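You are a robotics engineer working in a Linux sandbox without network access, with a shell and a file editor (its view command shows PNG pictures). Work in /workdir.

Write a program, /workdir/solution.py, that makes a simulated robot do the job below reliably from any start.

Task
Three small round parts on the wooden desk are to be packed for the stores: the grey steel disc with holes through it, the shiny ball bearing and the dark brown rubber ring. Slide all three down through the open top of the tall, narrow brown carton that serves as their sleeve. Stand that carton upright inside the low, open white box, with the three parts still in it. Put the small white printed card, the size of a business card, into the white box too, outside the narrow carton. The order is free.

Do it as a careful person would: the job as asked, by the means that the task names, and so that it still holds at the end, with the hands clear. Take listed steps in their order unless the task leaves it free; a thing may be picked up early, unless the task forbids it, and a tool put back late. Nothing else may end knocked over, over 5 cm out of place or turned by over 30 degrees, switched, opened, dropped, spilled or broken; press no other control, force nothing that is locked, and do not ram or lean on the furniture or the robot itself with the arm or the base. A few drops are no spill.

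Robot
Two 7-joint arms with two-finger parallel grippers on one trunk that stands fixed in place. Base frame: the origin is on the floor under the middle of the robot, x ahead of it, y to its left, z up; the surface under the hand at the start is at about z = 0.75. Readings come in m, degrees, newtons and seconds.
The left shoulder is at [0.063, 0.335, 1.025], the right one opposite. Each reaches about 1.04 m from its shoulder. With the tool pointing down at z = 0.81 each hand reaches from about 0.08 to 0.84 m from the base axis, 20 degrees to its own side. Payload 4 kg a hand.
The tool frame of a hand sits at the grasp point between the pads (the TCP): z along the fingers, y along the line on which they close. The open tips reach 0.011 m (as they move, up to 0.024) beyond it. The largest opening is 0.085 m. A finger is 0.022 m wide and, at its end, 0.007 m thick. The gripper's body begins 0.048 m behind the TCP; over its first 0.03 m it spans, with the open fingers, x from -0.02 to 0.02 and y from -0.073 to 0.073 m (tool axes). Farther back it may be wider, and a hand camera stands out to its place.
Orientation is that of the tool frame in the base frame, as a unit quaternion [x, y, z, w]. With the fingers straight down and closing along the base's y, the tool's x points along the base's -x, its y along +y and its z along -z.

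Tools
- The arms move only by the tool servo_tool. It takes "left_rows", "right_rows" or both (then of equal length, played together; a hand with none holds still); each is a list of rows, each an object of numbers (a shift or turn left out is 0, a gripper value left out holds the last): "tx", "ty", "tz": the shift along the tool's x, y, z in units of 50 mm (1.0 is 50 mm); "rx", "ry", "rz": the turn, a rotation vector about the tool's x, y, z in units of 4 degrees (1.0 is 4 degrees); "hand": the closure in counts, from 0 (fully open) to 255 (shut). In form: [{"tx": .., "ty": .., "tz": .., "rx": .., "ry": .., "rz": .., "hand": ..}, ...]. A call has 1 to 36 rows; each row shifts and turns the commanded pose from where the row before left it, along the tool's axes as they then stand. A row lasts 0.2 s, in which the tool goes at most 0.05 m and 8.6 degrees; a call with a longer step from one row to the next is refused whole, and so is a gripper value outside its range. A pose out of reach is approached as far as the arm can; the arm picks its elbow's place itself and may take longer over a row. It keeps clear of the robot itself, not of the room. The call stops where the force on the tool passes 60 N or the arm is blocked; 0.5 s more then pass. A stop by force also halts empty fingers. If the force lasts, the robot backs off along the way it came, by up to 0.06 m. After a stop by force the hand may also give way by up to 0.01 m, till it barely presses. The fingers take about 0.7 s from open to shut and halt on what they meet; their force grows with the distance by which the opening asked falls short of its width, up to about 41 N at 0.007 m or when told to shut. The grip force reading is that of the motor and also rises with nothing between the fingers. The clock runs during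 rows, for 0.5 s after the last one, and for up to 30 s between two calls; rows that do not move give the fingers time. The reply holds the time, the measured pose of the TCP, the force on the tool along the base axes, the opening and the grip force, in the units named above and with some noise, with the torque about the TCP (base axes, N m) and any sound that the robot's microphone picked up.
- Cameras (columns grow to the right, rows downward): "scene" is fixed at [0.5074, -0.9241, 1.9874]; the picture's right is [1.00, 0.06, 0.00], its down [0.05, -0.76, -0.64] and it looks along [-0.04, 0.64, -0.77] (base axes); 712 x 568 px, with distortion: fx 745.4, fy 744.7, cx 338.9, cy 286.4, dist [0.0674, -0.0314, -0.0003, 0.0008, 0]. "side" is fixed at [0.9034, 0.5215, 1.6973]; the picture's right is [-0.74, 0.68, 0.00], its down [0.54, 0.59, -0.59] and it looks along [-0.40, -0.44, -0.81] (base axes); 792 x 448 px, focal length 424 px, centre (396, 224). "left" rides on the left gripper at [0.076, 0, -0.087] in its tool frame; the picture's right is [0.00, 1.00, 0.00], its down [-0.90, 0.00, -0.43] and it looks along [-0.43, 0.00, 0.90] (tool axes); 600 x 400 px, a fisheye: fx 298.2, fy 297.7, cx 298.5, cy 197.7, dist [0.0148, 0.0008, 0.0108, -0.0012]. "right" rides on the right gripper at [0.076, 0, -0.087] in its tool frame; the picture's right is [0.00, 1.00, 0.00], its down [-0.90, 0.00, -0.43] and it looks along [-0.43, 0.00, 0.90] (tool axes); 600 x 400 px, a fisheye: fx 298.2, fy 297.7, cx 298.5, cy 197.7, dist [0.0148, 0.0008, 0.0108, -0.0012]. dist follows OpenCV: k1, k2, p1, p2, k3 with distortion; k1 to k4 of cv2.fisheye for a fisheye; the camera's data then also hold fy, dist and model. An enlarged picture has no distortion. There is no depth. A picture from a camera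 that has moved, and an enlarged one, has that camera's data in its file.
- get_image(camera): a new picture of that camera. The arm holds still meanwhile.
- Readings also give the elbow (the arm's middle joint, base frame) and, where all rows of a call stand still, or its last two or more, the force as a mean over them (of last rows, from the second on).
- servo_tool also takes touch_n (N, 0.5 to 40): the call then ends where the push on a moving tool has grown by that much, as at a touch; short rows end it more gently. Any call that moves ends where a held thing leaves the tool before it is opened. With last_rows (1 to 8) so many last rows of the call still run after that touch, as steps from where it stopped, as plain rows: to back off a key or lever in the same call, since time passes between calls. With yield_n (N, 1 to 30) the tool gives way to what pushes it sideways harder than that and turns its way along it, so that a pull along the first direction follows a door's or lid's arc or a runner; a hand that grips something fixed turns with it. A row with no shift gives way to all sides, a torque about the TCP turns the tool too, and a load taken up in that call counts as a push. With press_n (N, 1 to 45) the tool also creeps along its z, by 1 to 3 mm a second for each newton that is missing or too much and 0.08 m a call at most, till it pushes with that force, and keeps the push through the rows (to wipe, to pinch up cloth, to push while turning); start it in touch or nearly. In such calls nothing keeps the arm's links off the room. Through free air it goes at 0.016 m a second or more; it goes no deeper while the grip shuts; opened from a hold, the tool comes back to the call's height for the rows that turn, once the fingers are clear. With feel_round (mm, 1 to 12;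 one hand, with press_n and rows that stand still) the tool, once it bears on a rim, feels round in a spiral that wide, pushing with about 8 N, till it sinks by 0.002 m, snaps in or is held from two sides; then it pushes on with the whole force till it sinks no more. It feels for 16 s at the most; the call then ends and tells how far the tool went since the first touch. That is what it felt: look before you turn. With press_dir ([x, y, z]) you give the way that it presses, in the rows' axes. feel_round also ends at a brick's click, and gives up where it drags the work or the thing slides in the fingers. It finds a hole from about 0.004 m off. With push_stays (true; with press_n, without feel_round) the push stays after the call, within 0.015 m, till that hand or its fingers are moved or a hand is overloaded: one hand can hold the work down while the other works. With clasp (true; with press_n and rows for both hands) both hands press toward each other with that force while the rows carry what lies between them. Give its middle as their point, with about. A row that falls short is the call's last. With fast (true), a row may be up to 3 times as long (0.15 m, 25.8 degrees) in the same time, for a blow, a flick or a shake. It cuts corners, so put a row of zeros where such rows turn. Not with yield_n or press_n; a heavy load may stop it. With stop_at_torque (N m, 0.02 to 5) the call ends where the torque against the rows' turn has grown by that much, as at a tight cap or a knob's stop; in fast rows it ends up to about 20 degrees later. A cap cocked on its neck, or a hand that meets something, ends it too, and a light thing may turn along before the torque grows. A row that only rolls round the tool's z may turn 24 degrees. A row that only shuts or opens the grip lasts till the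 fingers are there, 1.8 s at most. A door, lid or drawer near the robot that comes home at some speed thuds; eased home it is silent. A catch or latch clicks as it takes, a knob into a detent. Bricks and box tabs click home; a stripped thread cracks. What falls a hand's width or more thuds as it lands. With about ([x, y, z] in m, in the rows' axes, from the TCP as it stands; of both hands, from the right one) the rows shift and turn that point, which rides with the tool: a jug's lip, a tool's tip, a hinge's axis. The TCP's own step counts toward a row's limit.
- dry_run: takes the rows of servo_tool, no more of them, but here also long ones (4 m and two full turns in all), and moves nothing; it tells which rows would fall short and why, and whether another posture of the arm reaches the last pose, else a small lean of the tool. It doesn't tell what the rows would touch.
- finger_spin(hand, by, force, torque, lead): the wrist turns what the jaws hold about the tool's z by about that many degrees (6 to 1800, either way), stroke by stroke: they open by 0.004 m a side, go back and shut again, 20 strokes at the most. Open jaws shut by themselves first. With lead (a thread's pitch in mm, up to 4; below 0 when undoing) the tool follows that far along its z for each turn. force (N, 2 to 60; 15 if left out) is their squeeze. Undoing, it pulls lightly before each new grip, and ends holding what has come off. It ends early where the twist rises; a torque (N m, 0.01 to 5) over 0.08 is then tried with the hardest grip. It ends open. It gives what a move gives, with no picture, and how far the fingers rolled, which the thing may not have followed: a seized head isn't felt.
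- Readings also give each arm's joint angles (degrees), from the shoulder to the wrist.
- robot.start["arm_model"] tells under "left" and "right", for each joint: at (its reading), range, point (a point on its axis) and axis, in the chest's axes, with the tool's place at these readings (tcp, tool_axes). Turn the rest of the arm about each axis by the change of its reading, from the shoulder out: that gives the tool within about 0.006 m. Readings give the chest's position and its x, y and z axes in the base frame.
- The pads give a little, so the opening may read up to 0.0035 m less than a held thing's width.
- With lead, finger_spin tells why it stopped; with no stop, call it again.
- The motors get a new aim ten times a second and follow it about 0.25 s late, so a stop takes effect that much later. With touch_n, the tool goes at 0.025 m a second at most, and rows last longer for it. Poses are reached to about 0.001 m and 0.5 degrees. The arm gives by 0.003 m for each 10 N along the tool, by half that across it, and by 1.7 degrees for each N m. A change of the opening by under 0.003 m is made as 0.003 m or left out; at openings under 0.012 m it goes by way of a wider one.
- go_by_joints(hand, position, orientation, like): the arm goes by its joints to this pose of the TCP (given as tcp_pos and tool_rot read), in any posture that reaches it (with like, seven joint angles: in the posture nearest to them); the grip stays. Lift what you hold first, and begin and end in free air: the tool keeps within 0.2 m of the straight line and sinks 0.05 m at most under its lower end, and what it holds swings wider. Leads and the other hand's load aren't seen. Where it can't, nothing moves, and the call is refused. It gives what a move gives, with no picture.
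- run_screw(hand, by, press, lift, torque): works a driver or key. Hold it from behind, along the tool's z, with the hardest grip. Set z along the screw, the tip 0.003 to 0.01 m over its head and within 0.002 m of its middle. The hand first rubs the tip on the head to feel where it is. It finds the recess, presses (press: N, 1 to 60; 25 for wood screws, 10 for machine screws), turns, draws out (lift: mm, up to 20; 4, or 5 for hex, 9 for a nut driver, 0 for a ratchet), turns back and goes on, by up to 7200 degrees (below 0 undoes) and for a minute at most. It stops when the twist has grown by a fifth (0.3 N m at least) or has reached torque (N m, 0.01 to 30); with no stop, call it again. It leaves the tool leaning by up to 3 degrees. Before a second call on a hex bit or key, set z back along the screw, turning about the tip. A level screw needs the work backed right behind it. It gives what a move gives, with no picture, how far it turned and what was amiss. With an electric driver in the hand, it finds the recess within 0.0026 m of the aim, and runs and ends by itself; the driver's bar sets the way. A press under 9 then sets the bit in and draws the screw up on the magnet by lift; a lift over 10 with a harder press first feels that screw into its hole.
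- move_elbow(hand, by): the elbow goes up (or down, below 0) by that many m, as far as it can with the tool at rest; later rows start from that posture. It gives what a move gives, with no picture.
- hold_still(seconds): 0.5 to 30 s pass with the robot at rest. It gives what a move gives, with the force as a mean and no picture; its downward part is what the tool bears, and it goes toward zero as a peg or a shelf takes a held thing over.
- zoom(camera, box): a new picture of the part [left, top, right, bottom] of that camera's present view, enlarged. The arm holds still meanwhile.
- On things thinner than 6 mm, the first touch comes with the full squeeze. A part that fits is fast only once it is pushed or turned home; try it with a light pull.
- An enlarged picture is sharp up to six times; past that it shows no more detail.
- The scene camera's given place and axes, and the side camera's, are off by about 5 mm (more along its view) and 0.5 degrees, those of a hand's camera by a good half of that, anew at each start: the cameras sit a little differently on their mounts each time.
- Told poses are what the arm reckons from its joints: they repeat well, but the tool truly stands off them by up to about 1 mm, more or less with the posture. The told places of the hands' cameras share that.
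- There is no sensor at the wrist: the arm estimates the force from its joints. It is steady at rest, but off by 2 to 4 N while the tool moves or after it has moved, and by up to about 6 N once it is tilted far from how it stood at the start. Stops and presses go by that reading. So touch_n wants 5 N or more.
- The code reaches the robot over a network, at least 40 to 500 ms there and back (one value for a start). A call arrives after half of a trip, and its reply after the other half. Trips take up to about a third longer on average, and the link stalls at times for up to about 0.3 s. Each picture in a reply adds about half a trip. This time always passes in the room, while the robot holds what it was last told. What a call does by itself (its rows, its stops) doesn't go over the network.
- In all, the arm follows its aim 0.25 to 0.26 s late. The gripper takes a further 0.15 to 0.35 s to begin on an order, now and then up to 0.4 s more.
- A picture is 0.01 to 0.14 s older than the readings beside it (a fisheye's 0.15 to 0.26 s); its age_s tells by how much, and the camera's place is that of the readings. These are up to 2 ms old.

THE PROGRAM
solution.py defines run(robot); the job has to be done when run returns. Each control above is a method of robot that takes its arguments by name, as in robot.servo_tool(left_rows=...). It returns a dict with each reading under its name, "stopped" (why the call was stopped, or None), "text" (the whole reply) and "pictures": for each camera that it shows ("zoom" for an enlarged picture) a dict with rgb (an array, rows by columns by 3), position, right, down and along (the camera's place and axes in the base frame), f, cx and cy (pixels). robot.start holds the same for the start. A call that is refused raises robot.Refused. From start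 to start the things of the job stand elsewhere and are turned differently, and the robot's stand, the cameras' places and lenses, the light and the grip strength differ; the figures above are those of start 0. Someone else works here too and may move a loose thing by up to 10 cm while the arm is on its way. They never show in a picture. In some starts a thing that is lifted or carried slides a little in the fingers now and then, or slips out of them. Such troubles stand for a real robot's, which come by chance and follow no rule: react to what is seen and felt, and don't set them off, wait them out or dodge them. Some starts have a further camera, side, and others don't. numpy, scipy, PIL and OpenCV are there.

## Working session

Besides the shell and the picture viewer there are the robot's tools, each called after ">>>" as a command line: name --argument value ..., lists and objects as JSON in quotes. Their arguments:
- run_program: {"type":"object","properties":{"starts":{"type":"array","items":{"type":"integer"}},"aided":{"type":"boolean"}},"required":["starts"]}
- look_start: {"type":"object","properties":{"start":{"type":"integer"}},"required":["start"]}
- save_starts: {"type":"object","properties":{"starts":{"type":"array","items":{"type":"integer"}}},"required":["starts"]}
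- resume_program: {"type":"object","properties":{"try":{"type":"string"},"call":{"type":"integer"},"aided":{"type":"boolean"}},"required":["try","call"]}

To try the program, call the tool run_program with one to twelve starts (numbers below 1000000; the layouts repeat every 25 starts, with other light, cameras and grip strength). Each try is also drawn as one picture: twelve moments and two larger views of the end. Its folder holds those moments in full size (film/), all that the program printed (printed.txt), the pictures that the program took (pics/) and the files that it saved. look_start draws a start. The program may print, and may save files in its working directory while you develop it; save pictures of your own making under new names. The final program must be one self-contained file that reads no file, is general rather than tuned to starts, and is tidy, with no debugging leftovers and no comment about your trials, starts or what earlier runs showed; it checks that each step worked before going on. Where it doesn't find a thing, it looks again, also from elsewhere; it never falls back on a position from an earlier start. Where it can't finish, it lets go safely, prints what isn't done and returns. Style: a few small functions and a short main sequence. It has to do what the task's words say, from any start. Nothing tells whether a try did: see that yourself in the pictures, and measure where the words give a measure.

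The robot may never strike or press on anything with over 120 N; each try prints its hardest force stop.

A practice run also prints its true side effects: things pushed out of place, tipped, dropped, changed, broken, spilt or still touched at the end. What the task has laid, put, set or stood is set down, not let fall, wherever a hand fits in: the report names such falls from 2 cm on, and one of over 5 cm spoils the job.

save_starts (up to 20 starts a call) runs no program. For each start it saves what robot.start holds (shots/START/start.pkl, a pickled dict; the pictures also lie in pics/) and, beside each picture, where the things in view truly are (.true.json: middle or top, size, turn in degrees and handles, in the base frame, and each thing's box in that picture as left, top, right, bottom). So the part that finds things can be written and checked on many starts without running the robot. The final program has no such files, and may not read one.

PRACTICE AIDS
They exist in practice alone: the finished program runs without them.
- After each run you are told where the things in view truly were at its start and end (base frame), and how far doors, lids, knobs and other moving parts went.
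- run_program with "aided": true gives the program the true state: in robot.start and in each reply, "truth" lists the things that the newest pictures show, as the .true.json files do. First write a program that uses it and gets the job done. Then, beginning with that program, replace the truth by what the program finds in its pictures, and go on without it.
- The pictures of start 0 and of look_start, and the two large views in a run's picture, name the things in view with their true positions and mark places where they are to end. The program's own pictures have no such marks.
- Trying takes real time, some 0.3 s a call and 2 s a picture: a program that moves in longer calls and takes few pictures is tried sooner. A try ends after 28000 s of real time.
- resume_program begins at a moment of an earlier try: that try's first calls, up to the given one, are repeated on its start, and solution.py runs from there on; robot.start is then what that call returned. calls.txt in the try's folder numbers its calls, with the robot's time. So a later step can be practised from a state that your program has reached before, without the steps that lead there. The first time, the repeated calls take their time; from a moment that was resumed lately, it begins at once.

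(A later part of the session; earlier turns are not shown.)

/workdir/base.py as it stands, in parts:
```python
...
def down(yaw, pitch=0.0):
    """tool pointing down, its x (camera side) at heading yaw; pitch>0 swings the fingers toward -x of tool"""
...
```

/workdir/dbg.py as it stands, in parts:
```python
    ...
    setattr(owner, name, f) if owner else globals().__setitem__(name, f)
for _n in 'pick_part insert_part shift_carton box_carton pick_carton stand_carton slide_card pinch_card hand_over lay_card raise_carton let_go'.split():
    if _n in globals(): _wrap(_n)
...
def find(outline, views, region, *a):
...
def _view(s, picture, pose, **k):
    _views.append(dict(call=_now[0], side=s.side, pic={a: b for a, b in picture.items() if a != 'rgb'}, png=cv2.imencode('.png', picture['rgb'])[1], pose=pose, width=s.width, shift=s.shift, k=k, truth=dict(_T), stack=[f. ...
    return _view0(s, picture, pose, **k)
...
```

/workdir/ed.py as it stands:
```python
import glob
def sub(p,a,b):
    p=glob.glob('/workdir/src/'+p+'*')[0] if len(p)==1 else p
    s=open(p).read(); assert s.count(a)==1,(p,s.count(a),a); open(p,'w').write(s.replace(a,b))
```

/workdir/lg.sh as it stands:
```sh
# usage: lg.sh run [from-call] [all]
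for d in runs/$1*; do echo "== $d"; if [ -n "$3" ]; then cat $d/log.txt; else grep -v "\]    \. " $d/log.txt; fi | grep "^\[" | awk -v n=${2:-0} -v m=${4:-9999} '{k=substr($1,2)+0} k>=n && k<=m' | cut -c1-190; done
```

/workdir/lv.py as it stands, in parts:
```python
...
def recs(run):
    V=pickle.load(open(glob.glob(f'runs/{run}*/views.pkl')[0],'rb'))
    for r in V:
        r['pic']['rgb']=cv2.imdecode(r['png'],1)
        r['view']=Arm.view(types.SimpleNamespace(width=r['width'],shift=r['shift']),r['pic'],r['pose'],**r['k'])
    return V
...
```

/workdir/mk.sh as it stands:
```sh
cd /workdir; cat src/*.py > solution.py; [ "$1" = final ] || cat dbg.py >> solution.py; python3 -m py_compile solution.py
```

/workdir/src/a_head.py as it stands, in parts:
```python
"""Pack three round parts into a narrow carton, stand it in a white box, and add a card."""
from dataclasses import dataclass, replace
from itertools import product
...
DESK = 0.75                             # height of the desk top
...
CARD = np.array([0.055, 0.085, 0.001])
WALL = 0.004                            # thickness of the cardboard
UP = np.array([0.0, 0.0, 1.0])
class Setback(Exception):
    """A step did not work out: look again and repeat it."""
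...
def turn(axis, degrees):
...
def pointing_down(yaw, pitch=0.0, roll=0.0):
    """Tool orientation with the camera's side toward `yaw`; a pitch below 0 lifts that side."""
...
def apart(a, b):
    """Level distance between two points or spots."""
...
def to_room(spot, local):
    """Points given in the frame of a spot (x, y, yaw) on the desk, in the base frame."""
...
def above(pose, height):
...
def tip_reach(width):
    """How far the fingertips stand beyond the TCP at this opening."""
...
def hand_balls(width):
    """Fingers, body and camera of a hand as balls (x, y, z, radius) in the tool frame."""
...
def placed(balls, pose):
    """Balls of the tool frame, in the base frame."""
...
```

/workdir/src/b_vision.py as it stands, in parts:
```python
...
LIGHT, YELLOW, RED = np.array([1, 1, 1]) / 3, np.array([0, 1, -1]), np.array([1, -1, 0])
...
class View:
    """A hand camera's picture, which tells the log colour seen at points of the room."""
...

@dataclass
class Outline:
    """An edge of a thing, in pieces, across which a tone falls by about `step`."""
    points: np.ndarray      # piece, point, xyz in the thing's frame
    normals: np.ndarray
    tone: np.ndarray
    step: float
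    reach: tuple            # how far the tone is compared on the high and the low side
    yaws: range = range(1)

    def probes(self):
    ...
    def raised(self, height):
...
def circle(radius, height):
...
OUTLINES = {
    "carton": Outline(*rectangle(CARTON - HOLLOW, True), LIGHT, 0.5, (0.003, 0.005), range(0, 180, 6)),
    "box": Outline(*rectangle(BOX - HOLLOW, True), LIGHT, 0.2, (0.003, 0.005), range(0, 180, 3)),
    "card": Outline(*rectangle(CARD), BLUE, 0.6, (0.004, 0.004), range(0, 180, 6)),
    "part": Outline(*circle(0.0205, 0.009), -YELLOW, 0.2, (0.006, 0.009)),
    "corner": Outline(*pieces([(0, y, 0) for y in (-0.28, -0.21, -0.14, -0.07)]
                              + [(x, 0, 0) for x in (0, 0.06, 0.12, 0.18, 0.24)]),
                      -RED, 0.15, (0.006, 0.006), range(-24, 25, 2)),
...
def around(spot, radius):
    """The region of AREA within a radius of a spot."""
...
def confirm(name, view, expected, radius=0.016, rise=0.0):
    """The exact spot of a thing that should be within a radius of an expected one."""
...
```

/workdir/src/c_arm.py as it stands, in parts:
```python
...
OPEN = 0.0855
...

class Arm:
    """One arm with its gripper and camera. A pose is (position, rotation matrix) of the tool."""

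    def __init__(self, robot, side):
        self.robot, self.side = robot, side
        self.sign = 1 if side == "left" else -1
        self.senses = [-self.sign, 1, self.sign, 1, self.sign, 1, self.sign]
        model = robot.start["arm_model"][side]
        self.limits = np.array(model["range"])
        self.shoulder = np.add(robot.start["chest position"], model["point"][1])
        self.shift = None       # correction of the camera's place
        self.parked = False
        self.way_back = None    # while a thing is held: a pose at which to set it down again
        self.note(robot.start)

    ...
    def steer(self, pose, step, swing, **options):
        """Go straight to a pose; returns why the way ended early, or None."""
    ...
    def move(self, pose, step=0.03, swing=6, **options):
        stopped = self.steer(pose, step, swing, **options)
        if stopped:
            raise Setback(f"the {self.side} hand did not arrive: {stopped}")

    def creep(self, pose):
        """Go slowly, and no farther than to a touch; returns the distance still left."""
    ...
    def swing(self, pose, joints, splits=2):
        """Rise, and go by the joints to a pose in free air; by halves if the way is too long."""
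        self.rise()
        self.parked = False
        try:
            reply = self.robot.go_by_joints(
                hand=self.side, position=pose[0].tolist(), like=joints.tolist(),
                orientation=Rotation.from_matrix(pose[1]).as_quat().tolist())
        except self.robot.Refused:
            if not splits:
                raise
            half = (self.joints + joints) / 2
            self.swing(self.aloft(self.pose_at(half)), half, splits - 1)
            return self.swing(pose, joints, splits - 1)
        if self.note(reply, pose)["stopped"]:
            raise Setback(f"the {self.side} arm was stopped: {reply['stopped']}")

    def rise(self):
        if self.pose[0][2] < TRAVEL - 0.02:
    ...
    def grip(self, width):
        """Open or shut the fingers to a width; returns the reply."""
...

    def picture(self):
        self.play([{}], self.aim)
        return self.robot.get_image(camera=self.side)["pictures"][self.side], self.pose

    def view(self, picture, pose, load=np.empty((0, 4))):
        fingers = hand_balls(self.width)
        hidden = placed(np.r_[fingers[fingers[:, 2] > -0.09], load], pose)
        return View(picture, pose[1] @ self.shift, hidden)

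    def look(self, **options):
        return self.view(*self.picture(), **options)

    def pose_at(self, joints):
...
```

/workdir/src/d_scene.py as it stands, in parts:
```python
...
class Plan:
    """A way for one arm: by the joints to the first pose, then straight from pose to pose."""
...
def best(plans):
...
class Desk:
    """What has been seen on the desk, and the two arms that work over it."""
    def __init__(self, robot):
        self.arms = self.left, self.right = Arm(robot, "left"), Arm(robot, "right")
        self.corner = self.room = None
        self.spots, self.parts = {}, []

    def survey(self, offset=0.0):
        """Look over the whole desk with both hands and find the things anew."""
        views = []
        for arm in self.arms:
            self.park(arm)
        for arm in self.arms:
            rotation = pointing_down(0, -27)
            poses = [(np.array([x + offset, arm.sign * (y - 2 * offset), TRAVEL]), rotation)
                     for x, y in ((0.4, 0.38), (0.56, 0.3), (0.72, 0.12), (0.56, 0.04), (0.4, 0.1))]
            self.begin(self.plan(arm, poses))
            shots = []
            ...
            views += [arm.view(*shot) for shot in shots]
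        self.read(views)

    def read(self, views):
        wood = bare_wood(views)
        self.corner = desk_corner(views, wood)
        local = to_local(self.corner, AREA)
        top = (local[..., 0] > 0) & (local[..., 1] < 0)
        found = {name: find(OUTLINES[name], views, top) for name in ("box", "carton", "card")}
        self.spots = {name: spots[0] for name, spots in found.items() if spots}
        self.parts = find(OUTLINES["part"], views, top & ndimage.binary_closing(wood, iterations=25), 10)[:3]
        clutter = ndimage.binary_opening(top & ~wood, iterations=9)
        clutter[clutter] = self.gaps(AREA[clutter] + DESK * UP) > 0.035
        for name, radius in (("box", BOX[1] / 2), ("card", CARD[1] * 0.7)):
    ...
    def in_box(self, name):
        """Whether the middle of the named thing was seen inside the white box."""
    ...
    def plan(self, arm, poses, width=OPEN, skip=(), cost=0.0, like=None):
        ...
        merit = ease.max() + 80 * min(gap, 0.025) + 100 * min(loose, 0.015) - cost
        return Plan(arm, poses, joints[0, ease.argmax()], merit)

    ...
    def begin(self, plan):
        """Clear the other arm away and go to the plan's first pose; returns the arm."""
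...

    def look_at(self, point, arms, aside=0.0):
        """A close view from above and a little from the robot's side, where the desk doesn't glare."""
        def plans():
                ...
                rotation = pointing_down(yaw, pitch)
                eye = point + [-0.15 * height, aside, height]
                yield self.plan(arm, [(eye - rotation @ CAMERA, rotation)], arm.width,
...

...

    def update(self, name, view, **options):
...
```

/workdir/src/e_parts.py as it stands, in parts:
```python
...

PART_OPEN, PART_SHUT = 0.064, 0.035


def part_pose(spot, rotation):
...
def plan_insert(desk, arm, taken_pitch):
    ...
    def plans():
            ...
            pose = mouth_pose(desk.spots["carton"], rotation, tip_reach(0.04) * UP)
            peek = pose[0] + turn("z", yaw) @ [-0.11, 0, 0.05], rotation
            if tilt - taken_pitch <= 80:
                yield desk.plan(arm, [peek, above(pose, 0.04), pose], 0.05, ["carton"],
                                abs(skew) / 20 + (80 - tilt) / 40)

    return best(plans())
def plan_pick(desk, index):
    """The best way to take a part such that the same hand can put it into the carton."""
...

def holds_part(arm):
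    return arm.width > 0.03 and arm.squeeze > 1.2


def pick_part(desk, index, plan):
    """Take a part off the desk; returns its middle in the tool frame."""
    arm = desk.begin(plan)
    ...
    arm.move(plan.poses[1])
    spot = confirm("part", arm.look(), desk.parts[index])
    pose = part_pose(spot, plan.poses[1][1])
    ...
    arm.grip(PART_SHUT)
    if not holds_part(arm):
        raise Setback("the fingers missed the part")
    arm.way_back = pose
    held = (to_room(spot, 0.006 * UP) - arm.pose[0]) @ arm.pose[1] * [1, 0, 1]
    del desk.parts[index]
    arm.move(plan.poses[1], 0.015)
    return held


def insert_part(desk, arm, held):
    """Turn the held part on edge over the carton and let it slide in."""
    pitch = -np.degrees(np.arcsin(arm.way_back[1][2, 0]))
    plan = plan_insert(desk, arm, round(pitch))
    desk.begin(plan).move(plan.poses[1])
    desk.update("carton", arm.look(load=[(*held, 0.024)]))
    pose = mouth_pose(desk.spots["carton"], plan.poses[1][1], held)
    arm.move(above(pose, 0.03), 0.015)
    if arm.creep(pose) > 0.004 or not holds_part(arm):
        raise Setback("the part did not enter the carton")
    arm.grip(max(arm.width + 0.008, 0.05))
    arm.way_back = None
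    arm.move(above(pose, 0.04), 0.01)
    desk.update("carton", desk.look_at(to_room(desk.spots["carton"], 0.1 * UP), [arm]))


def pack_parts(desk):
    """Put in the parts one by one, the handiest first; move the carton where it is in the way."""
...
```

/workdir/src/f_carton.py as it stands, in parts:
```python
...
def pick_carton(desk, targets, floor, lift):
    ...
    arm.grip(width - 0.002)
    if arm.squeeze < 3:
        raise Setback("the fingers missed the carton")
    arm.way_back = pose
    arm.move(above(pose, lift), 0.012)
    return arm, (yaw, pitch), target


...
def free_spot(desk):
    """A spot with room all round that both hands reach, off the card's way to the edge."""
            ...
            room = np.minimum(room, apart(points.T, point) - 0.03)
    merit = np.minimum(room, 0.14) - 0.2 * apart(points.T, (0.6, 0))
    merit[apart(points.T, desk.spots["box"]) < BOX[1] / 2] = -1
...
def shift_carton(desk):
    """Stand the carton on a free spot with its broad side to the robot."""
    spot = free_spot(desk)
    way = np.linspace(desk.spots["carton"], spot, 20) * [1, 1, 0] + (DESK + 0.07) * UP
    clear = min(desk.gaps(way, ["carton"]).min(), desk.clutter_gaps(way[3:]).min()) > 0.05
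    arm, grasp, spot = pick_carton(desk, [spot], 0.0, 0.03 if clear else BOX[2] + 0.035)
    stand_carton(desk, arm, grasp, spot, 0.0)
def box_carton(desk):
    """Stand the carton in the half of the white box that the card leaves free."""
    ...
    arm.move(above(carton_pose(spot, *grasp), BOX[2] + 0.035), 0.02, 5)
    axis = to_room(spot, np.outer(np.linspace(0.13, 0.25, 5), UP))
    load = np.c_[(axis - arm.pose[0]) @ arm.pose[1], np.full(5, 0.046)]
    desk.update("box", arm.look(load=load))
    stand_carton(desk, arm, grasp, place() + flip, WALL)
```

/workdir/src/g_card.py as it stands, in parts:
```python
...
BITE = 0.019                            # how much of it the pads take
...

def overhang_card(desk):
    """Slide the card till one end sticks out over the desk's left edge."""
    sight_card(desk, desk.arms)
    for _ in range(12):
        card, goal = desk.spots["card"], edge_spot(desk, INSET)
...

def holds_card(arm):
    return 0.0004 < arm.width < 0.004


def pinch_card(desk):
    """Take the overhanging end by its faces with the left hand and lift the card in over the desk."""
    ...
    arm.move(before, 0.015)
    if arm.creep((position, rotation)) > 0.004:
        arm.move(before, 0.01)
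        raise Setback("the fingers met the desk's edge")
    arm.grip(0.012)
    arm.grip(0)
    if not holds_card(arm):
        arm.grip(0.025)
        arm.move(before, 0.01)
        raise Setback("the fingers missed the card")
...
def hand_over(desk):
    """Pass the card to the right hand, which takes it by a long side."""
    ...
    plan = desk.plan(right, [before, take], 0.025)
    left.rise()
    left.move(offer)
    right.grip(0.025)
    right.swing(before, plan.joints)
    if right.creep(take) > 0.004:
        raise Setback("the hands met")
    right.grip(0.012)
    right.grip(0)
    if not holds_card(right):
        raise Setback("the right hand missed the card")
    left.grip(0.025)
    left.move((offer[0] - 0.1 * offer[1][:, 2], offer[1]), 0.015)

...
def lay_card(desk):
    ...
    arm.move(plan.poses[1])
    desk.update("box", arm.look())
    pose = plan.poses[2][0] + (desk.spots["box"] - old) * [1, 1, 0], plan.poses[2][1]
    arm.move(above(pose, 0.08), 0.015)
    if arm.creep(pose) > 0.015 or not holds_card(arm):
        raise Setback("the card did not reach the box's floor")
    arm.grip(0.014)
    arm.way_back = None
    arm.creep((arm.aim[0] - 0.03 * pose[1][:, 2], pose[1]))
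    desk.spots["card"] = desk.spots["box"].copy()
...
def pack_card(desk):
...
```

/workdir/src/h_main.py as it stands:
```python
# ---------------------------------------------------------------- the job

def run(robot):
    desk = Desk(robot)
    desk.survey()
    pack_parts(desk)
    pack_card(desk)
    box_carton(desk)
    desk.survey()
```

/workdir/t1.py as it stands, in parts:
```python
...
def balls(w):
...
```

View /workdir/v/a.jpg

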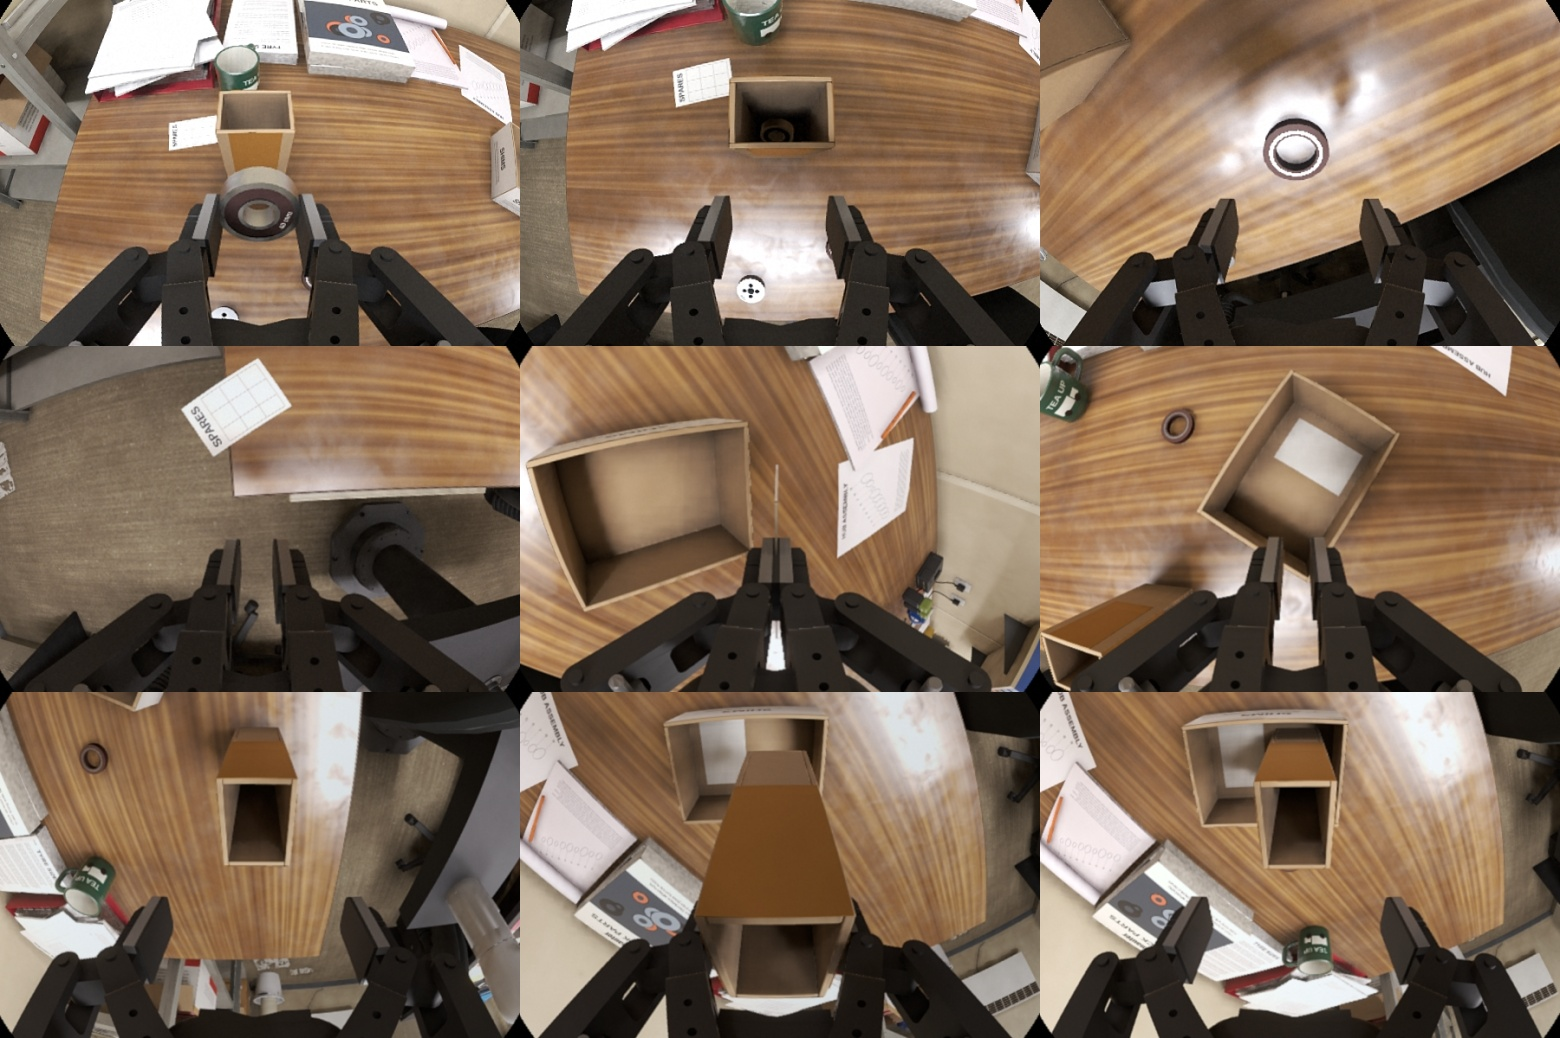

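```bash
cd /workdir && python3 - <<'E'
from ed import sub
sub('b','''    "part": Outline(*circle(0.0205, 0.009), -YELLOW, 0.2, (0.006, 0.009)),
''','''    "part": Outline(*circle(0.0205, 0.009), -YELLOW, 0.2, (0.006, 0.009)),
    "near part": Outline(*circle(0.021, 0.009), -YELLOW - 0.5 * LIGHT, 0.25, (0.004, 0.007)),
''')
sub('e','confirm("part"','confirm("near part"')
sub('c','''        self.way_back = None    # while a thing is held: a pose at which to set it down again
''','''        self.load = None
''')
sub('c','''class Arm:''','''@dataclass
class Load:
    """A thing in a hand: balls round it in the tool frame, and how the hand can set it down."""
    name: str
    balls: np.ndarray
    height: float
    rotation: np.ndarray


class Arm:''')
sub('c','''    def view(self, picture, pose, load=np.empty((0, 4))):
        fingers = hand_balls(self.width)
        hidden = placed(np.r_[fingers[fingers[:, 2] > -0.09], load], pose)
        return View(picture, pose[1] @ self.shift, hidden)

    def look(self, **options):
        return self.view(*self.picture(), **options)
''','''    def view(self, picture, pose):
        fingers = hand_balls(self.width)
        hidden = [*fingers[fingers[:, 2] > -0.09], *(self.load.balls if self.load else ())]
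        return View(picture, pose[1] @ self.shift, placed(np.array(hidden), pose))

    def look(self):
        return self.view(*self.picture())

    def holds(self, name):
        """Whether the fingers still feel the named thing that they took."""
        if self.load is None or self.load.name != name:
            return False
        return self.width > 0.0004 and self.squeeze > 1.2
''')
sub('e','''def holds_part(arm):
    return arm.width > 0.03 and arm.squeeze > 1.2


''','')
sub('e','''def pick_part(desk, index, plan):
    """Take a part off the desk; returns its middle in the tool frame."""''','''def pick_part(desk, index, plan):
    """Take a part off the desk."""''')
sub('e','''    if not holds_part(arm):
        raise Setback("the fingers missed the part")
    arm.way_back = pose
    held = (to_room(spot, 0.006 * UP) - arm.pose[0]) @ arm.pose[1] * [1, 0, 1]
    del desk.parts[index]
    arm.move(plan.poses[1], 0.015)
    return held
''','''    held = (to_room(spot, 0.006 * UP) - arm.pose[0]) @ arm.pose[1] * [1, 0, 1]
    arm.load = Load("part", np.array([(*held, 0.024)]), pose[0][2], pose[1])
    del desk.parts[index]
    arm.move(plan.poses[1], 0.015)
''')
sub('e','def insert_part(desk, arm, held):','def insert_part(desk, arm):')
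sub('e','arm.way_back[1][2, 0]','arm.load.rotation[2, 0]')
sub('e','arm.look(load=[(*held, 0.024)])','arm.look()')
sub('e','plan.poses[1][1], held)','plan.poses[1][1], arm.load.balls[0, :3])')
sub('e',' or not holds_part(arm):',':')
sub('e','''    arm.grip(max(arm.width + 0.008, 0.05))
    arm.way_back = None
''','''    arm.release(max(arm.width + 0.008, 0.05))
    desk.packed += 1
''')
sub('e','''            peek = pose[0] + turn("z", yaw) @ [-0.11, 0, 0.05], rotation
            if tilt - taken_pitch <= 80:
                yield desk.plan(arm, [peek, above(pose, 0.04), pose], 0.05, ["carton"],
                                abs(skew) / 20 + (80 - tilt) / 40)
''','''            for back, aside in PEEKS if tilt - taken_pitch <= 80 else ():
                peek = pose[0] + turn("z", yaw) @ [-back, aside, 0.05], rotation
                yield desk.plan(arm, [peek, above(pose, 0.04), pose], 0.05, ["carton"],
                                abs(skew) / 20 + (80 - tilt) / 40 + 3 * abs(aside))
''')
sub('e','''PART_OPEN, PART_SHUT = 0.064, 0.035
''','''PART_OPEN, PART_SHUT = 0.064, 0.035
PEEKS = (0.11, 0), (0.05, 0.1), (0.05, -0.1)    # back and aside, to see past a held part
''')
s=open('src/e_parts.py').read()
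s=s[:s.index('def pack_parts')]+'''def pack_part(desk):
    """Put the handiest part into the carton, or else move the carton out of the way."""
    for arm in desk.arms:
        if arm.holds("part"):
            return insert_part(desk, arm)
    plans = [plan_pick(desk, index) for index in range(len(desk.parts))]
    plan = best(plans)
    if plan is None:
        return shift_carton(desk)
    pick_part(desk, [other is plan for other in plans].index(True), plan)
    insert_part(desk, plan.arm)


'''
open('src/e_parts.py','w').write(s)
sub('c','''    def picture(self):''','''    def release(self, width):
        self.check_load()
        self.load = None
        return self.grip(width)

    def check_load(self):
        if self.load and not self.holds(self.load.name):
            raise Setback(f"the {self.load.name} is not in the {self.side} hand")

    def picture(self):''')
sub('c','''            raise Setback(f"the {self.side} hand did not arrive: {stopped}")
''','''            raise Setback(f"the {self.side} hand did not arrive: {stopped}")
        self.check_load()
''')
sub('c','''            raise Setback(f"the {self.side} arm was stopped: {reply['stopped']}")
''','''            raise Setback(f"the {self.side} arm was stopped: {reply['stopped']}")
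        self.check_load()
''')
sub('f','''    if arm.squeeze < 3:
        raise Setback("the fingers missed the carton")
    arm.way_back = pose
''','''    axis = to_room(desk.spots["carton"], np.outer(np.linspace(0.025, 0.145, 5), UP))
    arm.load = Load("carton", np.c_[(axis - pose[0]) @ pose[1], np.full(5, 0.046)], pose[0][2], pose[1])
    arm.check_load()
''')
sub('f','''    if arm.squeeze < 3:
        raise Setback("the carton has left the fingers")
    arm.grip(OPEN)
    arm.way_back = None
''','''    arm.release(OPEN)
''')
sub('f','''    axis = to_room(spot, np.outer(np.linspace(0.13, 0.25, 5), UP))
    load = np.c_[(axis - arm.pose[0]) @ arm.pose[1], np.full(5, 0.046)]
    desk.update("box", arm.look(load=load))
''','''    desk.update("box", arm.look())
''')
sub('f','(0.6, 0))','(0.7, 0.05))')
sub('g','''def holds_card(arm):
    return 0.0004 < arm.width < 0.004
''','''def take_card(arm, length):
    """Shut the fingers gently on the card; returns whether they feel it."""
    arm.grip(0.012)
    arm.grip(0)
    lean = pointing_down(0, 0, 30)
    arm.load = Load("card", np.empty((0, 4)), DESK - lean[2, 2] * (tip_reach(0) - BITE + length), lean)
    if not arm.holds("card"):
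        arm.load = None
        arm.grip(0.025)
    return arm.holds("card")
''')
sub('g','''    if arm.creep((position, rotation)) > 0.004:
        arm.move(before, 0.01)
        raise Setback("the fingers met the desk's edge")
    arm.grip(0.012)
    arm.grip(0)
    if not holds_card(arm):
        arm.grip(0.025)
''','''    if arm.creep((position, rotation)) > 0.004 or not take_card(arm, CARD[1]):
''')
sub('g','''    if right.creep(take) > 0.004:
        raise Setback("the hands met")
    right.grip(0.012)
    right.grip(0)
    if not holds_card(right):
        raise Setback("the right hand missed the card")
    left.grip(0.025)
''','''    if right.creep(take) > 0.004 or not take_card(right, CARD[0]):
        right.move(before, 0.01)
        raise Setback("the right hand missed the card")
    left.release(0.025)
''')
sub('g','''    left.rise()
    left.move(offer)
''','''    desk.begin(desk.plan(left, [offer], 0))
''')
sub('g',' or not holds_card(arm):',':')
sub('g','''    arm.grip(0.014)
    arm.way_back = None
''','''    arm.release(0.014)
''')
sub('g','''    overhang_card(desk)
    pinch_card(desk)
    hand_over(desk)
''','''    if not any(arm.holds("card") for arm in desk.arms):
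        overhang_card(desk)
        pinch_card(desk)
    if desk.left.holds("card"):
        hand_over(desk)
''')
sub('d','''        self.spots, self.parts = {}, []
''','''        self.spots, self.parts = {}, []
        self.packed = 0         # parts let into the carton
        self.setbacks = 0
        self.chance = np.random.default_rng(0)
''')
sub('d','''    def survey(self, offset=0.0):
        """Look over the whole desk with both hands and find the things anew."""
        views = []
''','''    def survey(self):
        """Look over the whole desk with both hands and find the things anew."""
        views, offset = [], 0.03 * np.sin(2 * self.setbacks)
''')
sub('d','''        self.read(views)
''','''        self.read(views)
        if "box" in self.spots and "card" not in self.spots:
            self.peer_into_box()

    def peer_into_box(self):
        """Look for the card straight down into each end of the box."""
        for end in (-0.05, 0.05):
            view = self.look_at(to_room(self.spots["box"], [0, end, 0.1]), self.arms, lean=0)
            for spot in find(OUTLINES["card"].raised(WALL), [view], around(self.spots["box"], 0.07)):
                self.spots["card"] = spot
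                return
''')
sub('d','aside=0.0):','aside=0.0, lean=0.15):')
sub('d','[-0.15 * height,','[-lean * height,')
sub('d','''        return Plan(arm, poses, joints[0, ease.argmax()], merit)''','''        variety = self.chance.uniform(0, min(0.3 * self.setbacks, 1))
        return Plan(arm, poses, joints[0, ease.argmax()], merit + variety)''')
open('src/h_main.py','w').write('''# ---------------------------------------------------------------- the job

def undone(desk):
    """What is still missing, going by the last look at the desk."""
    checks = {"the three parts are not all in the carton": desk.packed >= 3 and not desk.parts,
              "the card is not in the white box": desk.in_box("card"),
              "the carton does not stand in the white box": desk.in_box("carton")}
    return [text for text, done in checks.items() if not done]


def work(desk):
    """Do whatever the last look has left to do."""
    held = [arm.load.name for arm in desk.arms if arm.load]
    for name in ("carton", "box", "card"):
        if name not in [*desk.spots, *held]:
            raise Setback(f"the {name} is not in sight")
    while desk.parts or any(arm.holds("part") for arm in desk.arms):
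        pack_part(desk)
    if not desk.in_box("card"):
        pack_card(desk)
    if not desk.in_box("carton"):
        box_carton(desk)


def set_down(desk, arm, spot):
    """Put what a hand holds on a spot of the desk."""
    pose = np.array([*spot[:2], arm.load.height]), arm.load.rotation
    arm.steer(above(pose, max(arm.pose[0][2] - pose[0][2], 0.02)), 0.015, 4)
    arm.creep(pose)
    arm.load = None
    arm.grip(arm.width + 0.03)


def recover(desk, giving_up=False):
    """Get the hands clear after a setback; they keep a part or the card unless this is the end."""
    for arm in desk.arms:
        with suppress(Setback, arm.robot.Refused):
            if arm.holds("carton"):
                set_down(desk, arm, desk.spots["carton"])
            elif arm.load and not arm.holds(arm.load.name):
                arm.load = None
            arm.rise()
            if arm.load and giving_up:
                set_down(desk, arm, free_spot(desk))
                arm.rise()


def run(robot):
    desk = Desk(robot)
    for desk.setbacks in range(8):
        try:
            desk.survey()
            if not undone(desk):
                print("Done.")
                return
            work(desk)
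        except (Setback, robot.Refused) as trouble:
            print("Looking again:", trouble)
            recover(desk)
    recover(desk, giving_up=True)
    print("Not done:", "; ".join(undone(desk)) or "the last look at the result")
''')
sub('a','from dataclasses','from contextlib import suppress\nfrom dataclasses')
sub('f','''    spot = free_spot(desk)
''','''    spot = free_spot(desk)
    if apart(spot, desk.spots["carton"]) < 0.01:
        raise Setback("the carton has no better place to stand")
''')
sub('dbg.py',"k=k, truth","load=s.load and s.load.balls, truth")
sub('dbg.py',"raise_carton let_go","raise_carton set_down")
sub('lv.py',"shift=r['shift']),r['pic'],r['pose'],**r['k'])","shift=r['shift'],load=None if r.get('load') is None else types.SimpleNamespace(balls=r['load'])),r['pic'],r['pose'])")
E
bash mk.sh
```

```text
(no output)
```

>>> run_program --starts '[50,52,53,54,55,56,57,58]' --aided true

```text
start 50: the program ran to its end; ended at 1094 s after 592 calls; force stops 0; side effects: none; picture: runs/012_start50/film.png
truly, at the start (base frame, m): threading die middle [0.407, 0.264, 0.757], turned -137.0 degrees; narrow carton middle [0.61, 0.223, 0.835], turned -179.0 degrees; ball bearing middle [0.589, -0.038, 0.756], turned -138.0 degrees; oil seal middle [0.465, 0.139, 0.754], turned -143.0 degrees; small white box top [0.611, -0.322, 0.754], turned -116.0 degrees; supplier card middle [0.695, 0.33, 0.75], turned 9.0 degrees; small white box middle [0.611, -0.322, 0.785], turned -116.0 degrees
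truly, at the end (base frame, m): threading die middle [0.614, 0.222, 0.785], turned 150.0 degrees; narrow carton middle [0.616, 0.234, 0.835], turned 179.0 degrees; ball bearing middle [0.63, 0.245, 0.773], turned 89.0 degrees; oil seal middle [0.618, 0.232, 0.78], turned -120.0 degrees; small white box top [0.611, -0.322, 0.754], turned -116.0 degrees; supplier card middle [0.639, -0.347, 0.754], turned -26.0 degrees; small white box middle [0.611, -0.322, 0.785], turned -116.0 degrees; small mug middle [0.797, 0.248, 0.793], turned -21.0 degrees
truly, parts that move: desk chair seat turns from -170 (shut) to 170 (open) degrees: -0 at the start, -0 to -0 on the way, -0 at the end; far pedestal top drawer slides from 0 (shut) to 400 (open) mm: 20 at the start, 20 to 20 on the way, 20 at the end
Looking again: the right hand did not arrive: stopped in row 1 (right hand): the held thing left the tool; the commanded pose is now the measured one
Looking again: the box is not where it was expected
Looking again: the box is not where it was expected
Looking again: the box is not where it was expected
Looking again: the box is not where it was expected
Looking again: the box is not where it was expected
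Looking again: the box is not where it was expected
Looking again: the box is not where it was expected
Not done: the carton does not stand in the white box

start 52: the program ran to its end; ended at 594 s after 324 calls; force stops 0; side effects: none; picture: runs/012_start52/film.png
truly, at the start (base frame, m): threading die middle [0.57, 0.042, 0.757], turned 99.0 degrees; narrow carton middle [0.494, 0.173, 0.835], turned 85.0 degrees; ball bearing middle [0.48, 0.091, 0.756], turned -72.0 degrees; oil seal middle [0.637, -0.227, 0.754], turned -62.0 degrees; small white box top [0.494, -0.193, 0.754], turned 32.0 degrees; supplier card middle [0.765, 0.22, 0.75], turned 4.0 degrees; small white box middle [0.494, -0.193, 0.785], turned 32.0 degrees
truly, at the end (base frame, m): threading die middle [0.57, 0.042, 0.757], turned 99.0 degrees; narrow carton middle [0.494, 0.176, 0.835], turned 85.0 degrees; ball bearing middle [0.48, 0.091, 0.756], turned -72.0 degrees; oil seal middle [0.492, 0.178, 0.771], turned -148.0 degrees; small white box top [0.494, -0.193, 0.754], turned 32.0 degrees; supplier card middle [0.765, 0.22, 0.75], turned 4.0 degrees; small white box middle [0.494, -0.193, 0.785], turned 32.0 degrees; small mug middle [0.859, 0.128, 0.793], turned -26.0 degrees
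truly, parts that move: far pedestal top drawer slides from 0 (shut) to 400 (open) mm: 20 at the start, 20 to 20 on the way, 20 at the end; desk chair seat turns from -170 (shut) to 170 (open) degrees: -0 at the start, -0 to -0 on the way, -0 at the end
Looking again: the near part is not where it was expected
Looking again: the near part is not where it was expected
Looking again: the box is not in sight
Looking again: the box is not in sight
Looking again: the near part is not where it was expected
Looking again: the box is not in sight
Looking again: the box is not in sight
Looking again: the near part is not where it was expected
Not done: the three parts are not all in the carton; the card is not in the white box; the carton does not stand in the white box

start 53: the program ran to its end; ended at 994 s after 576 calls; force stops 0; side effects: tray heap was pushed out of place; tray sheet was pushed out of place; picture: runs/012_start53/film.png
truly, at the start (base frame, m): threading die middle [0.816, 0.118, 0.757], turned -179.0 degrees; narrow carton middle [0.753, 0.079, 0.835], turned -160.0 degrees; ball bearing middle [0.665, -0.024, 0.756], turned 18.0 degrees; oil seal middle [0.775, 0.203, 0.754], turned -172.0 degrees; small white box top [0.674, -0.212, 0.754], turned -103.0 degrees; supplier card middle [0.782, 0.286, 0.75], turned 14.0 degrees; small white box middle [0.674, -0.212, 0.785], turned -103.0 degrees
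truly, at the end (base frame, m): threading die middle [0.671, 0.037, 0.803], turned 90.0 degrees; narrow carton middle [0.68, 0.025, 0.835], turned -178.0 degrees; ball bearing middle [0.677, 0.013, 0.773], turned -87.0 degrees; oil seal middle [0.689, 0.03, 0.775], turned 96.0 degrees; small white box top [0.674, -0.212, 0.754], turned -103.0 degrees; supplier card middle [0.823, 0.529, 0.75], turned -17.0 degrees; small white box middle [0.674, -0.212, 0.785], turned -103.0 degrees
truly, parts that move: far pedestal top drawer slides from 0 (shut) to 400 (open) mm: 20 at the start, 20 to 20 on the way, 20 at the end; desk chair seat turns from -170 (shut) to 170 (open) degrees: -0 at the start, -0 to -0 on the way, -0 at the end; far pedestal middle drawer slides from 0 (shut) to 400 (open) mm: 0 at the start, 0 to 0 on the way, 0 at the end
Looking again: the left arm was stopped: stopped (left hand): the held thing left the tool; the commanded pose is now the measured one
Looking again: the left hand did not arrive: stopped in row 3 (left hand): the held thing left the tool; the commanded pose is now the measured one
Looking again: the left arm was stopped: stopped (left hand): the held thing left the tool; the commanded pose is now the measured one
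Looking again: the left arm was stopped: stopped (left hand): the held thing left the tool; the commanded pose is now the measured one
Looking again: the left hand did not arrive: stopped in row 5 (left hand): the arm was blocked (hand on something outside); the commanded pose is now the measured one
Looking again: the card is not in sight
Looking again: the card is not in sight
Looking again: the card is not in sight
Not done: the card is not in the white box; the carton does not stand in the white box

start 54: the program ran to its end; ended at 538 s after 258 calls; force stops 0; side effects: none; picture: runs/012_start54/film.png
truly, at the start (base frame, m): threading die middle [0.644, 0.199, 0.757], turned -35.0 degrees; narrow carton middle [0.662, -0.068, 0.835], turned 176.0 degrees; ball bearing middle [0.432, 0.079, 0.756], turned 1.0 degrees; oil seal middle [0.497, -0.111, 0.754], turned -70.0 degrees; small white box top [0.632, -0.331, 0.754], turned 105.0 degrees; supplier card middle [0.725, 0.288, 0.75], turned 11.0 degrees; small white box middle [0.632, -0.331, 0.785], turned 105.0 degrees
truly, at the end (base frame, m): threading die middle [0.588, -0.34, 0.788], turned 111.0 degrees; narrow carton middle [0.599, -0.339, 0.839], turned -166.0 degrees; ball bearing middle [0.606, -0.343, 0.801], turned -107.0 degrees; oil seal middle [0.599, -0.339, 0.771], turned -3.0 degrees; small white box top [0.632, -0.331, 0.754], turned 105.0 degrees; supplier card middle [0.665, -0.318, 0.754], turned 15.0 degrees; small white box middle [0.632, -0.331, 0.785], turned 105.0 degrees; hub drawing middle [0.947, -0.438, 0.75], its own corners [[1.018, -0.574, 0.75], [1.099, -0.413, 0.75], [0.875, -0.301, 0.751], [0.795, -0.462, 0.75]], 100% lying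 open; desk chair seat middle [0.423, -0.241, 0.599], turned to -0.0 degrees (shut -170.0, open 170.0)
truly, parts that move: desk chair seat turns from -170 (shut) to 170 (open) degrees: -0 at the start, -0 to -0 on the way, -0 at the end; far pedestal top drawer slides from 0 (shut) to 400 (open) mm: 20 at the start, 20 to 20 on the way, 20 at the end
Done.

start 55: the program ran to its end; ended at 881 s after 469 calls; force stops 0; side effects: none; picture: runs/012_start55/film.png
truly, at the start (base frame, m): threading die middle [0.611, -0.206, 0.757], turned -133.0 degrees; narrow carton middle [0.718, -0.036, 0.835], turned -25.0 degrees; ball bearing middle [0.801, -0.1, 0.756], turned -159.0 degrees; oil seal middle [0.615, -0.066, 0.754], turned -75.0 degrees; small white box top [0.598, -0.346, 0.754], turned 154.0 degrees; supplier card middle [0.79, 0.09, 0.75], turned 5.0 degrees; small white box middle [0.598, -0.346, 0.785], turned 154.0 degrees
truly, at the end (base frame, m): threading die middle [0.589, -0.363, 0.776], turned 155.0 degrees; narrow carton middle [0.594, -0.38, 0.839], turned -116.0 degrees; ball bearing middle [0.585, -0.376, 0.803], turned 91.0 degrees; oil seal middle [0.597, -0.391, 0.779], turned -49.0 degrees; small white box top [0.598, -0.346, 0.754], turned 154.0 degrees; supplier card middle [0.608, -0.31, 0.754], turned 65.0 degrees; small white box middle [0.598, -0.346, 0.785], turned 154.0 degrees; desk chair seat middle [0.432, -0.403, 0.599], turned to -0.0 degrees (shut -170.0, open 170.0); small mug middle [0.885, 0.0, 0.793], turned -25.0 degrees
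truly, parts that move: far pedestal top drawer slides from 0 (shut) to 400 (open) mm: 20 at the start, 20 to 20 on the way, 20 at the end; desk chair seat turns from -170 (shut) to 170 (open) degrees: -0 at the start, -0 to -0 on the way, -0 at the end
Looking again: the fingers missed the card
Looking again: the fingers missed the card
Done.

start 56: the program ran to its end; ended at 683 s after 363 calls; force stops 0; side effects: none; picture: runs/012_start56/film.png
truly, at the start (base frame, m): threading die middle [0.674, -0.001, 0.757], turned 174.0 degrees; narrow carton middle [0.476, 0.035, 0.835], turned 61.0 degrees; ball bearing middle [0.784, -0.104, 0.756], turned 102.0 degrees; oil seal middle [0.553, -0.046, 0.754], turned 160.0 degrees; small white box top [0.565, -0.233, 0.754], turned 161.0 degrees; supplier card middle [0.78, 0.271, 0.75], turned 10.0 degrees; small white box middle [0.565, -0.233, 0.785], turned 161.0 degrees
truly, at the end (base frame, m): threading die middle [0.555, -0.256, 0.778], turned 155.0 degrees; narrow carton middle [0.557, -0.264, 0.839], turned 73.0 degrees; ball bearing middle [0.552, -0.269, 0.812], turned -178.0 degrees; oil seal middle [0.556, -0.279, 0.78], turned 162.0 degrees; small white box top [0.565, -0.233, 0.754], turned 161.0 degrees; supplier card middle [0.574, -0.196, 0.754], turned 71.0 degrees; small white box middle [0.565, -0.233, 0.785], turned 161.0 degrees; desk chair seat middle [0.47, -0.254, 0.599], turned to -0.0 degrees (shut -170.0, open 170.0)
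truly, parts that move: far pedestal top drawer slides from 0 (shut) to 400 (open) mm: 20 at the start, 20 to 20 on the way, 20 at the end; desk chair seat turns from -170 (shut) to 170 (open) degrees: -0 at the start, -0 to -0 on the way, -0 at the end
Looking again: the near part is not where it was expected
Looking again: the carton is not where it was expected
Looking again: the carton is not where it was expected
Done.

start 57: the program ran to its end; ended at 1086 s after 599 calls; force stops 0; side effects: none; picture: runs/012_start57/film.png
truly, at the start (base frame, m): threading die middle [0.432, -0.003, 0.757], turned 96.0 degrees; narrow carton middle [0.704, -0.058, 0.835], turned -83.0 degrees; ball bearing middle [0.511, 0.133, 0.756], turned -21.0 degrees; oil seal middle [0.673, -0.175, 0.754], turned -21.0 degrees; small white box top [0.493, -0.172, 0.754], turned 176.0 degrees; supplier card middle [0.67, 0.304, 0.75], turned 17.0 degrees; small white box middle [0.493, -0.172, 0.785], turned 176.0 degrees
truly, at the end (base frame, m): threading die middle [0.5, -0.204, 0.776], turned -12.0 degrees; narrow carton middle [0.508, -0.204, 0.839], turned -96.0 degrees; ball bearing middle [0.52, -0.191, 0.778], turned -6.0 degrees; oil seal middle [0.5, -0.22, 0.78], turned -6.0 degrees; small white box top [0.493, -0.172, 0.754], turned 176.0 degrees; supplier card middle [0.491, -0.135, 0.754], turned 86.0 degrees; small white box middle [0.493, -0.172, 0.785], turned 176.0 degrees
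truly, parts that move: far pedestal top drawer slides from 0 (shut) to 400 (open) mm: 20 at the start, 20 to 20 on the way, 20 at the end; desk chair seat turns from -170 (shut) to 170 (open) degrees: -0 at the start, -0 to -0 on the way, -0 at the end
Looking again: the near part is not where it was expected
Looking again: the box is not where it was expected
Looking again: the box is not where it was expected
Looking again: the box is not where it was expected
Looking again: the box is not where it was expected
Looking again: the box is not where it was expected
Looking again: the box is not where it was expected
Not done: the last look at the result

start 58: the program ran to its end; ended at 723 s after 353 calls; force stops 0; side effects: none; picture: runs/012_start58/film.png
truly, at the start (base frame, m): threading die middle [0.611, 0.264, 0.757], turned 140.0 degrees; narrow carton middle [0.395, 0.179, 0.835], turned 72.0 degrees; ball bearing middle [0.401, 0.039, 0.756], turned 135.0 degrees; oil seal middle [0.627, 0.143, 0.754], turned 106.0 degrees; small white box top [0.573, -0.053, 0.754], turned -40.0 degrees; supplier card middle [0.677, 0.344, 0.75], turned 16.0 degrees; small white box middle [0.573, -0.053, 0.785], turned -40.0 degrees
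truly, at the end (base frame, m): threading die middle [0.611, 0.264, 0.757], turned 140.0 degrees; narrow carton middle [0.395, 0.178, 0.835], turned 72.0 degrees; ball bearing middle [0.401, 0.039, 0.756], turned 135.0 degrees; oil seal middle [0.395, 0.178, 0.769], turned 174.0 degrees; small white box top [0.573, -0.053, 0.754], turned -40.0 degrees; supplier card middle [0.677, 0.344, 0.75], turned 16.0 degrees; small white box middle [0.573, -0.053, 0.785], turned -40.0 degrees; small mug middle [0.787, 0.274, 0.793], turned -14.0 degrees
truly, parts that move: far pedestal top drawer slides from 0 (shut) to 400 (open) mm: 20 at the start, 20 to 20 on the way, 20 at the end; desk chair seat turns from -170 (shut) to 170 (open) degrees: -0 at the start, -0 to -0 on the way, -0 at the end
Looking again: the near part is not where it was expected
Looking again: the near part is not where it was expected
Looking again: the near part is not where it was expected
Looking again: the near part is not where it was expected
Looking again: the near part is not where it was expected
Looking again: the near part is not where it was expected
Looking again: the near part is not where it was expected
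Looking again: the near part is not where it was expected
Not done: the three parts are not all in the carton; the card is not in the white box; the carton does not stand in the white box
```

```bash
cd /workdir; bash lg.sh 012 | grep -E "==|SETBACK|STOPPED|CRASH|shift_c|cpu"
```

```text
== runs/012_start50
[69 116s] STOPPED stopped in row 1 (right hand): the held thing left the tool; the commanded pose is now the measured one
[69 116s] SETBACK the right hand did not arrive: stopped in row 1 (right hand): the held thing left the tool; the commanded pose is now the measured one
[248 485s] SETBACK the box is not where it was expected
[304 580s] SETBACK the box is not where it was expected
[360 674s] SETBACK the box is not where it was expected
[416 776s] SETBACK the box is not where it was expected
[472 873s] SETBACK the box is not where it was expected
[528 973s] SETBACK the box is not where it was expected
[584 1075s] SETBACK the box is not where it was expected
[589 1094s] cpu 58.560944199
== runs/012_start52
[41 85s] SETBACK the near part is not where it was expected
[81 161s] SETBACK the near part is not where it was expected
[116 212s] SETBACK the box is not in sight
[150 268s] SETBACK the box is not in sight
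[214 404s] SETBACK the near part is not where it was expected
[249 458s] SETBACK the box is not in sight
[283 514s] SETBACK the box is not in sight
[323 591s] SETBACK the near part is not where it was expected
[324 594s] cpu 61.409052891
== runs/012_start53
[48 90s] STOPPED stopped (left hand): the held thing left the tool; the commanded pose is now the measured one
[48 90s] SETBACK the left arm was stopped: stopped (left hand): the held thing left the tool; the commanded pose is now the measured one
[117 215s] STOPPED stopped in row 3 (left hand): the held thing left the tool; the commanded pose is now the measured one
[117 215s] SETBACK the left hand did not arrive: stopped in row 3 (left hand): the held thing left the tool; the commanded pose is now the measured one
[166 291s] > shift_carton
[289 530s] STOPPED stopped (left hand): the held thing left the tool; the commanded pose is now the measured one
[289 530s] SETBACK the left arm was stopped: stopped (left hand): the held thing left the tool; the commanded pose is now the measured one
[394 743s] STOPPED stopped (left hand): the held thing left the tool; the commanded pose is now the measured one
[394 743s] SETBACK the left arm was stopped: stopped (left hand): the held thing left the tool; the commanded pose is now the measured one
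[439 814s] STOPPED stopped in row 5 (left hand): the arm was blocked (hand on something outside); the commanded pose is now the measured one
[439 814s] SETBACK the left hand did not arrive: stopped in row 5 (left hand): the arm was blocked (hand on something outside); the commanded pose is now the measured one
[440 817s] SETBACK the left hand did not arrive: it fell short
[483 871s] SETBACK the card is not in sight
[527 933s] SETBACK the card is not in sight
[571 992s] SETBACK the card is not in sight
[572 994s] cpu 56.904918621
== runs/012_start54
[257 538s] cpu 20.93866522
== runs/012_start55
[197 382s] STOPPED stopped in row 10 (left hand): the force on the tool changed by as much as was asked; the commanded pose now lies on the row's line, as far along as t
[198 383s] SETBACK the fingers missed the card
[296 557s] STOPPED stopped in row 9 (left hand): the force on the tool changed by as much as was asked; the commanded pose now lies on the row's line, as far along as th
[297 558s] SETBACK the fingers missed the card
[468 881s] cpu 34.033979096
== runs/012_start56
[41 78s] SETBACK the near part is not where it was expected
[100 186s] SETBACK the carton is not where it was expected
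[150 268s] SETBACK the carton is not where it was expected
[318 624s] STOPPED stopped in row 27 (right hand): the force on the tool changed by as much as was asked; the commanded pose now lies on the row's line, as far along as 
[361 682s] cpu 36.795160189
== runs/012_start57
[92 181s] SETBACK the near part is not where it was expected
[255 536s] SETBACK the box is not where it was expected
[311 624s] SETBACK the box is not where it was expected
[367 713s] SETBACK the box is not where it was expected
[423 807s] SETBACK the box is not where it was expected
[479 893s] SETBACK the box is not where it was expected
[535 979s] SETBACK the box is not where it was expected
[598 1086s] cpu 62.461321032
== runs/012_start58
[41 87s] SETBACK the near part is not where it was expected
[82 172s] SETBACK the near part is not where it was expected
[147 315s] SETBACK the near part is not where it was expected
[188 397s] SETBACK the near part is not where it was expected
[229 480s] SETBACK the near part is not where it was expected
[270 558s] SETBACK the near part is not where it was expected
[311 636s] SETBACK the near part is not where it was expected
[352 719s] SETBACK the near part is not where it was expected
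[353 722s] cpu 60.960238475
```

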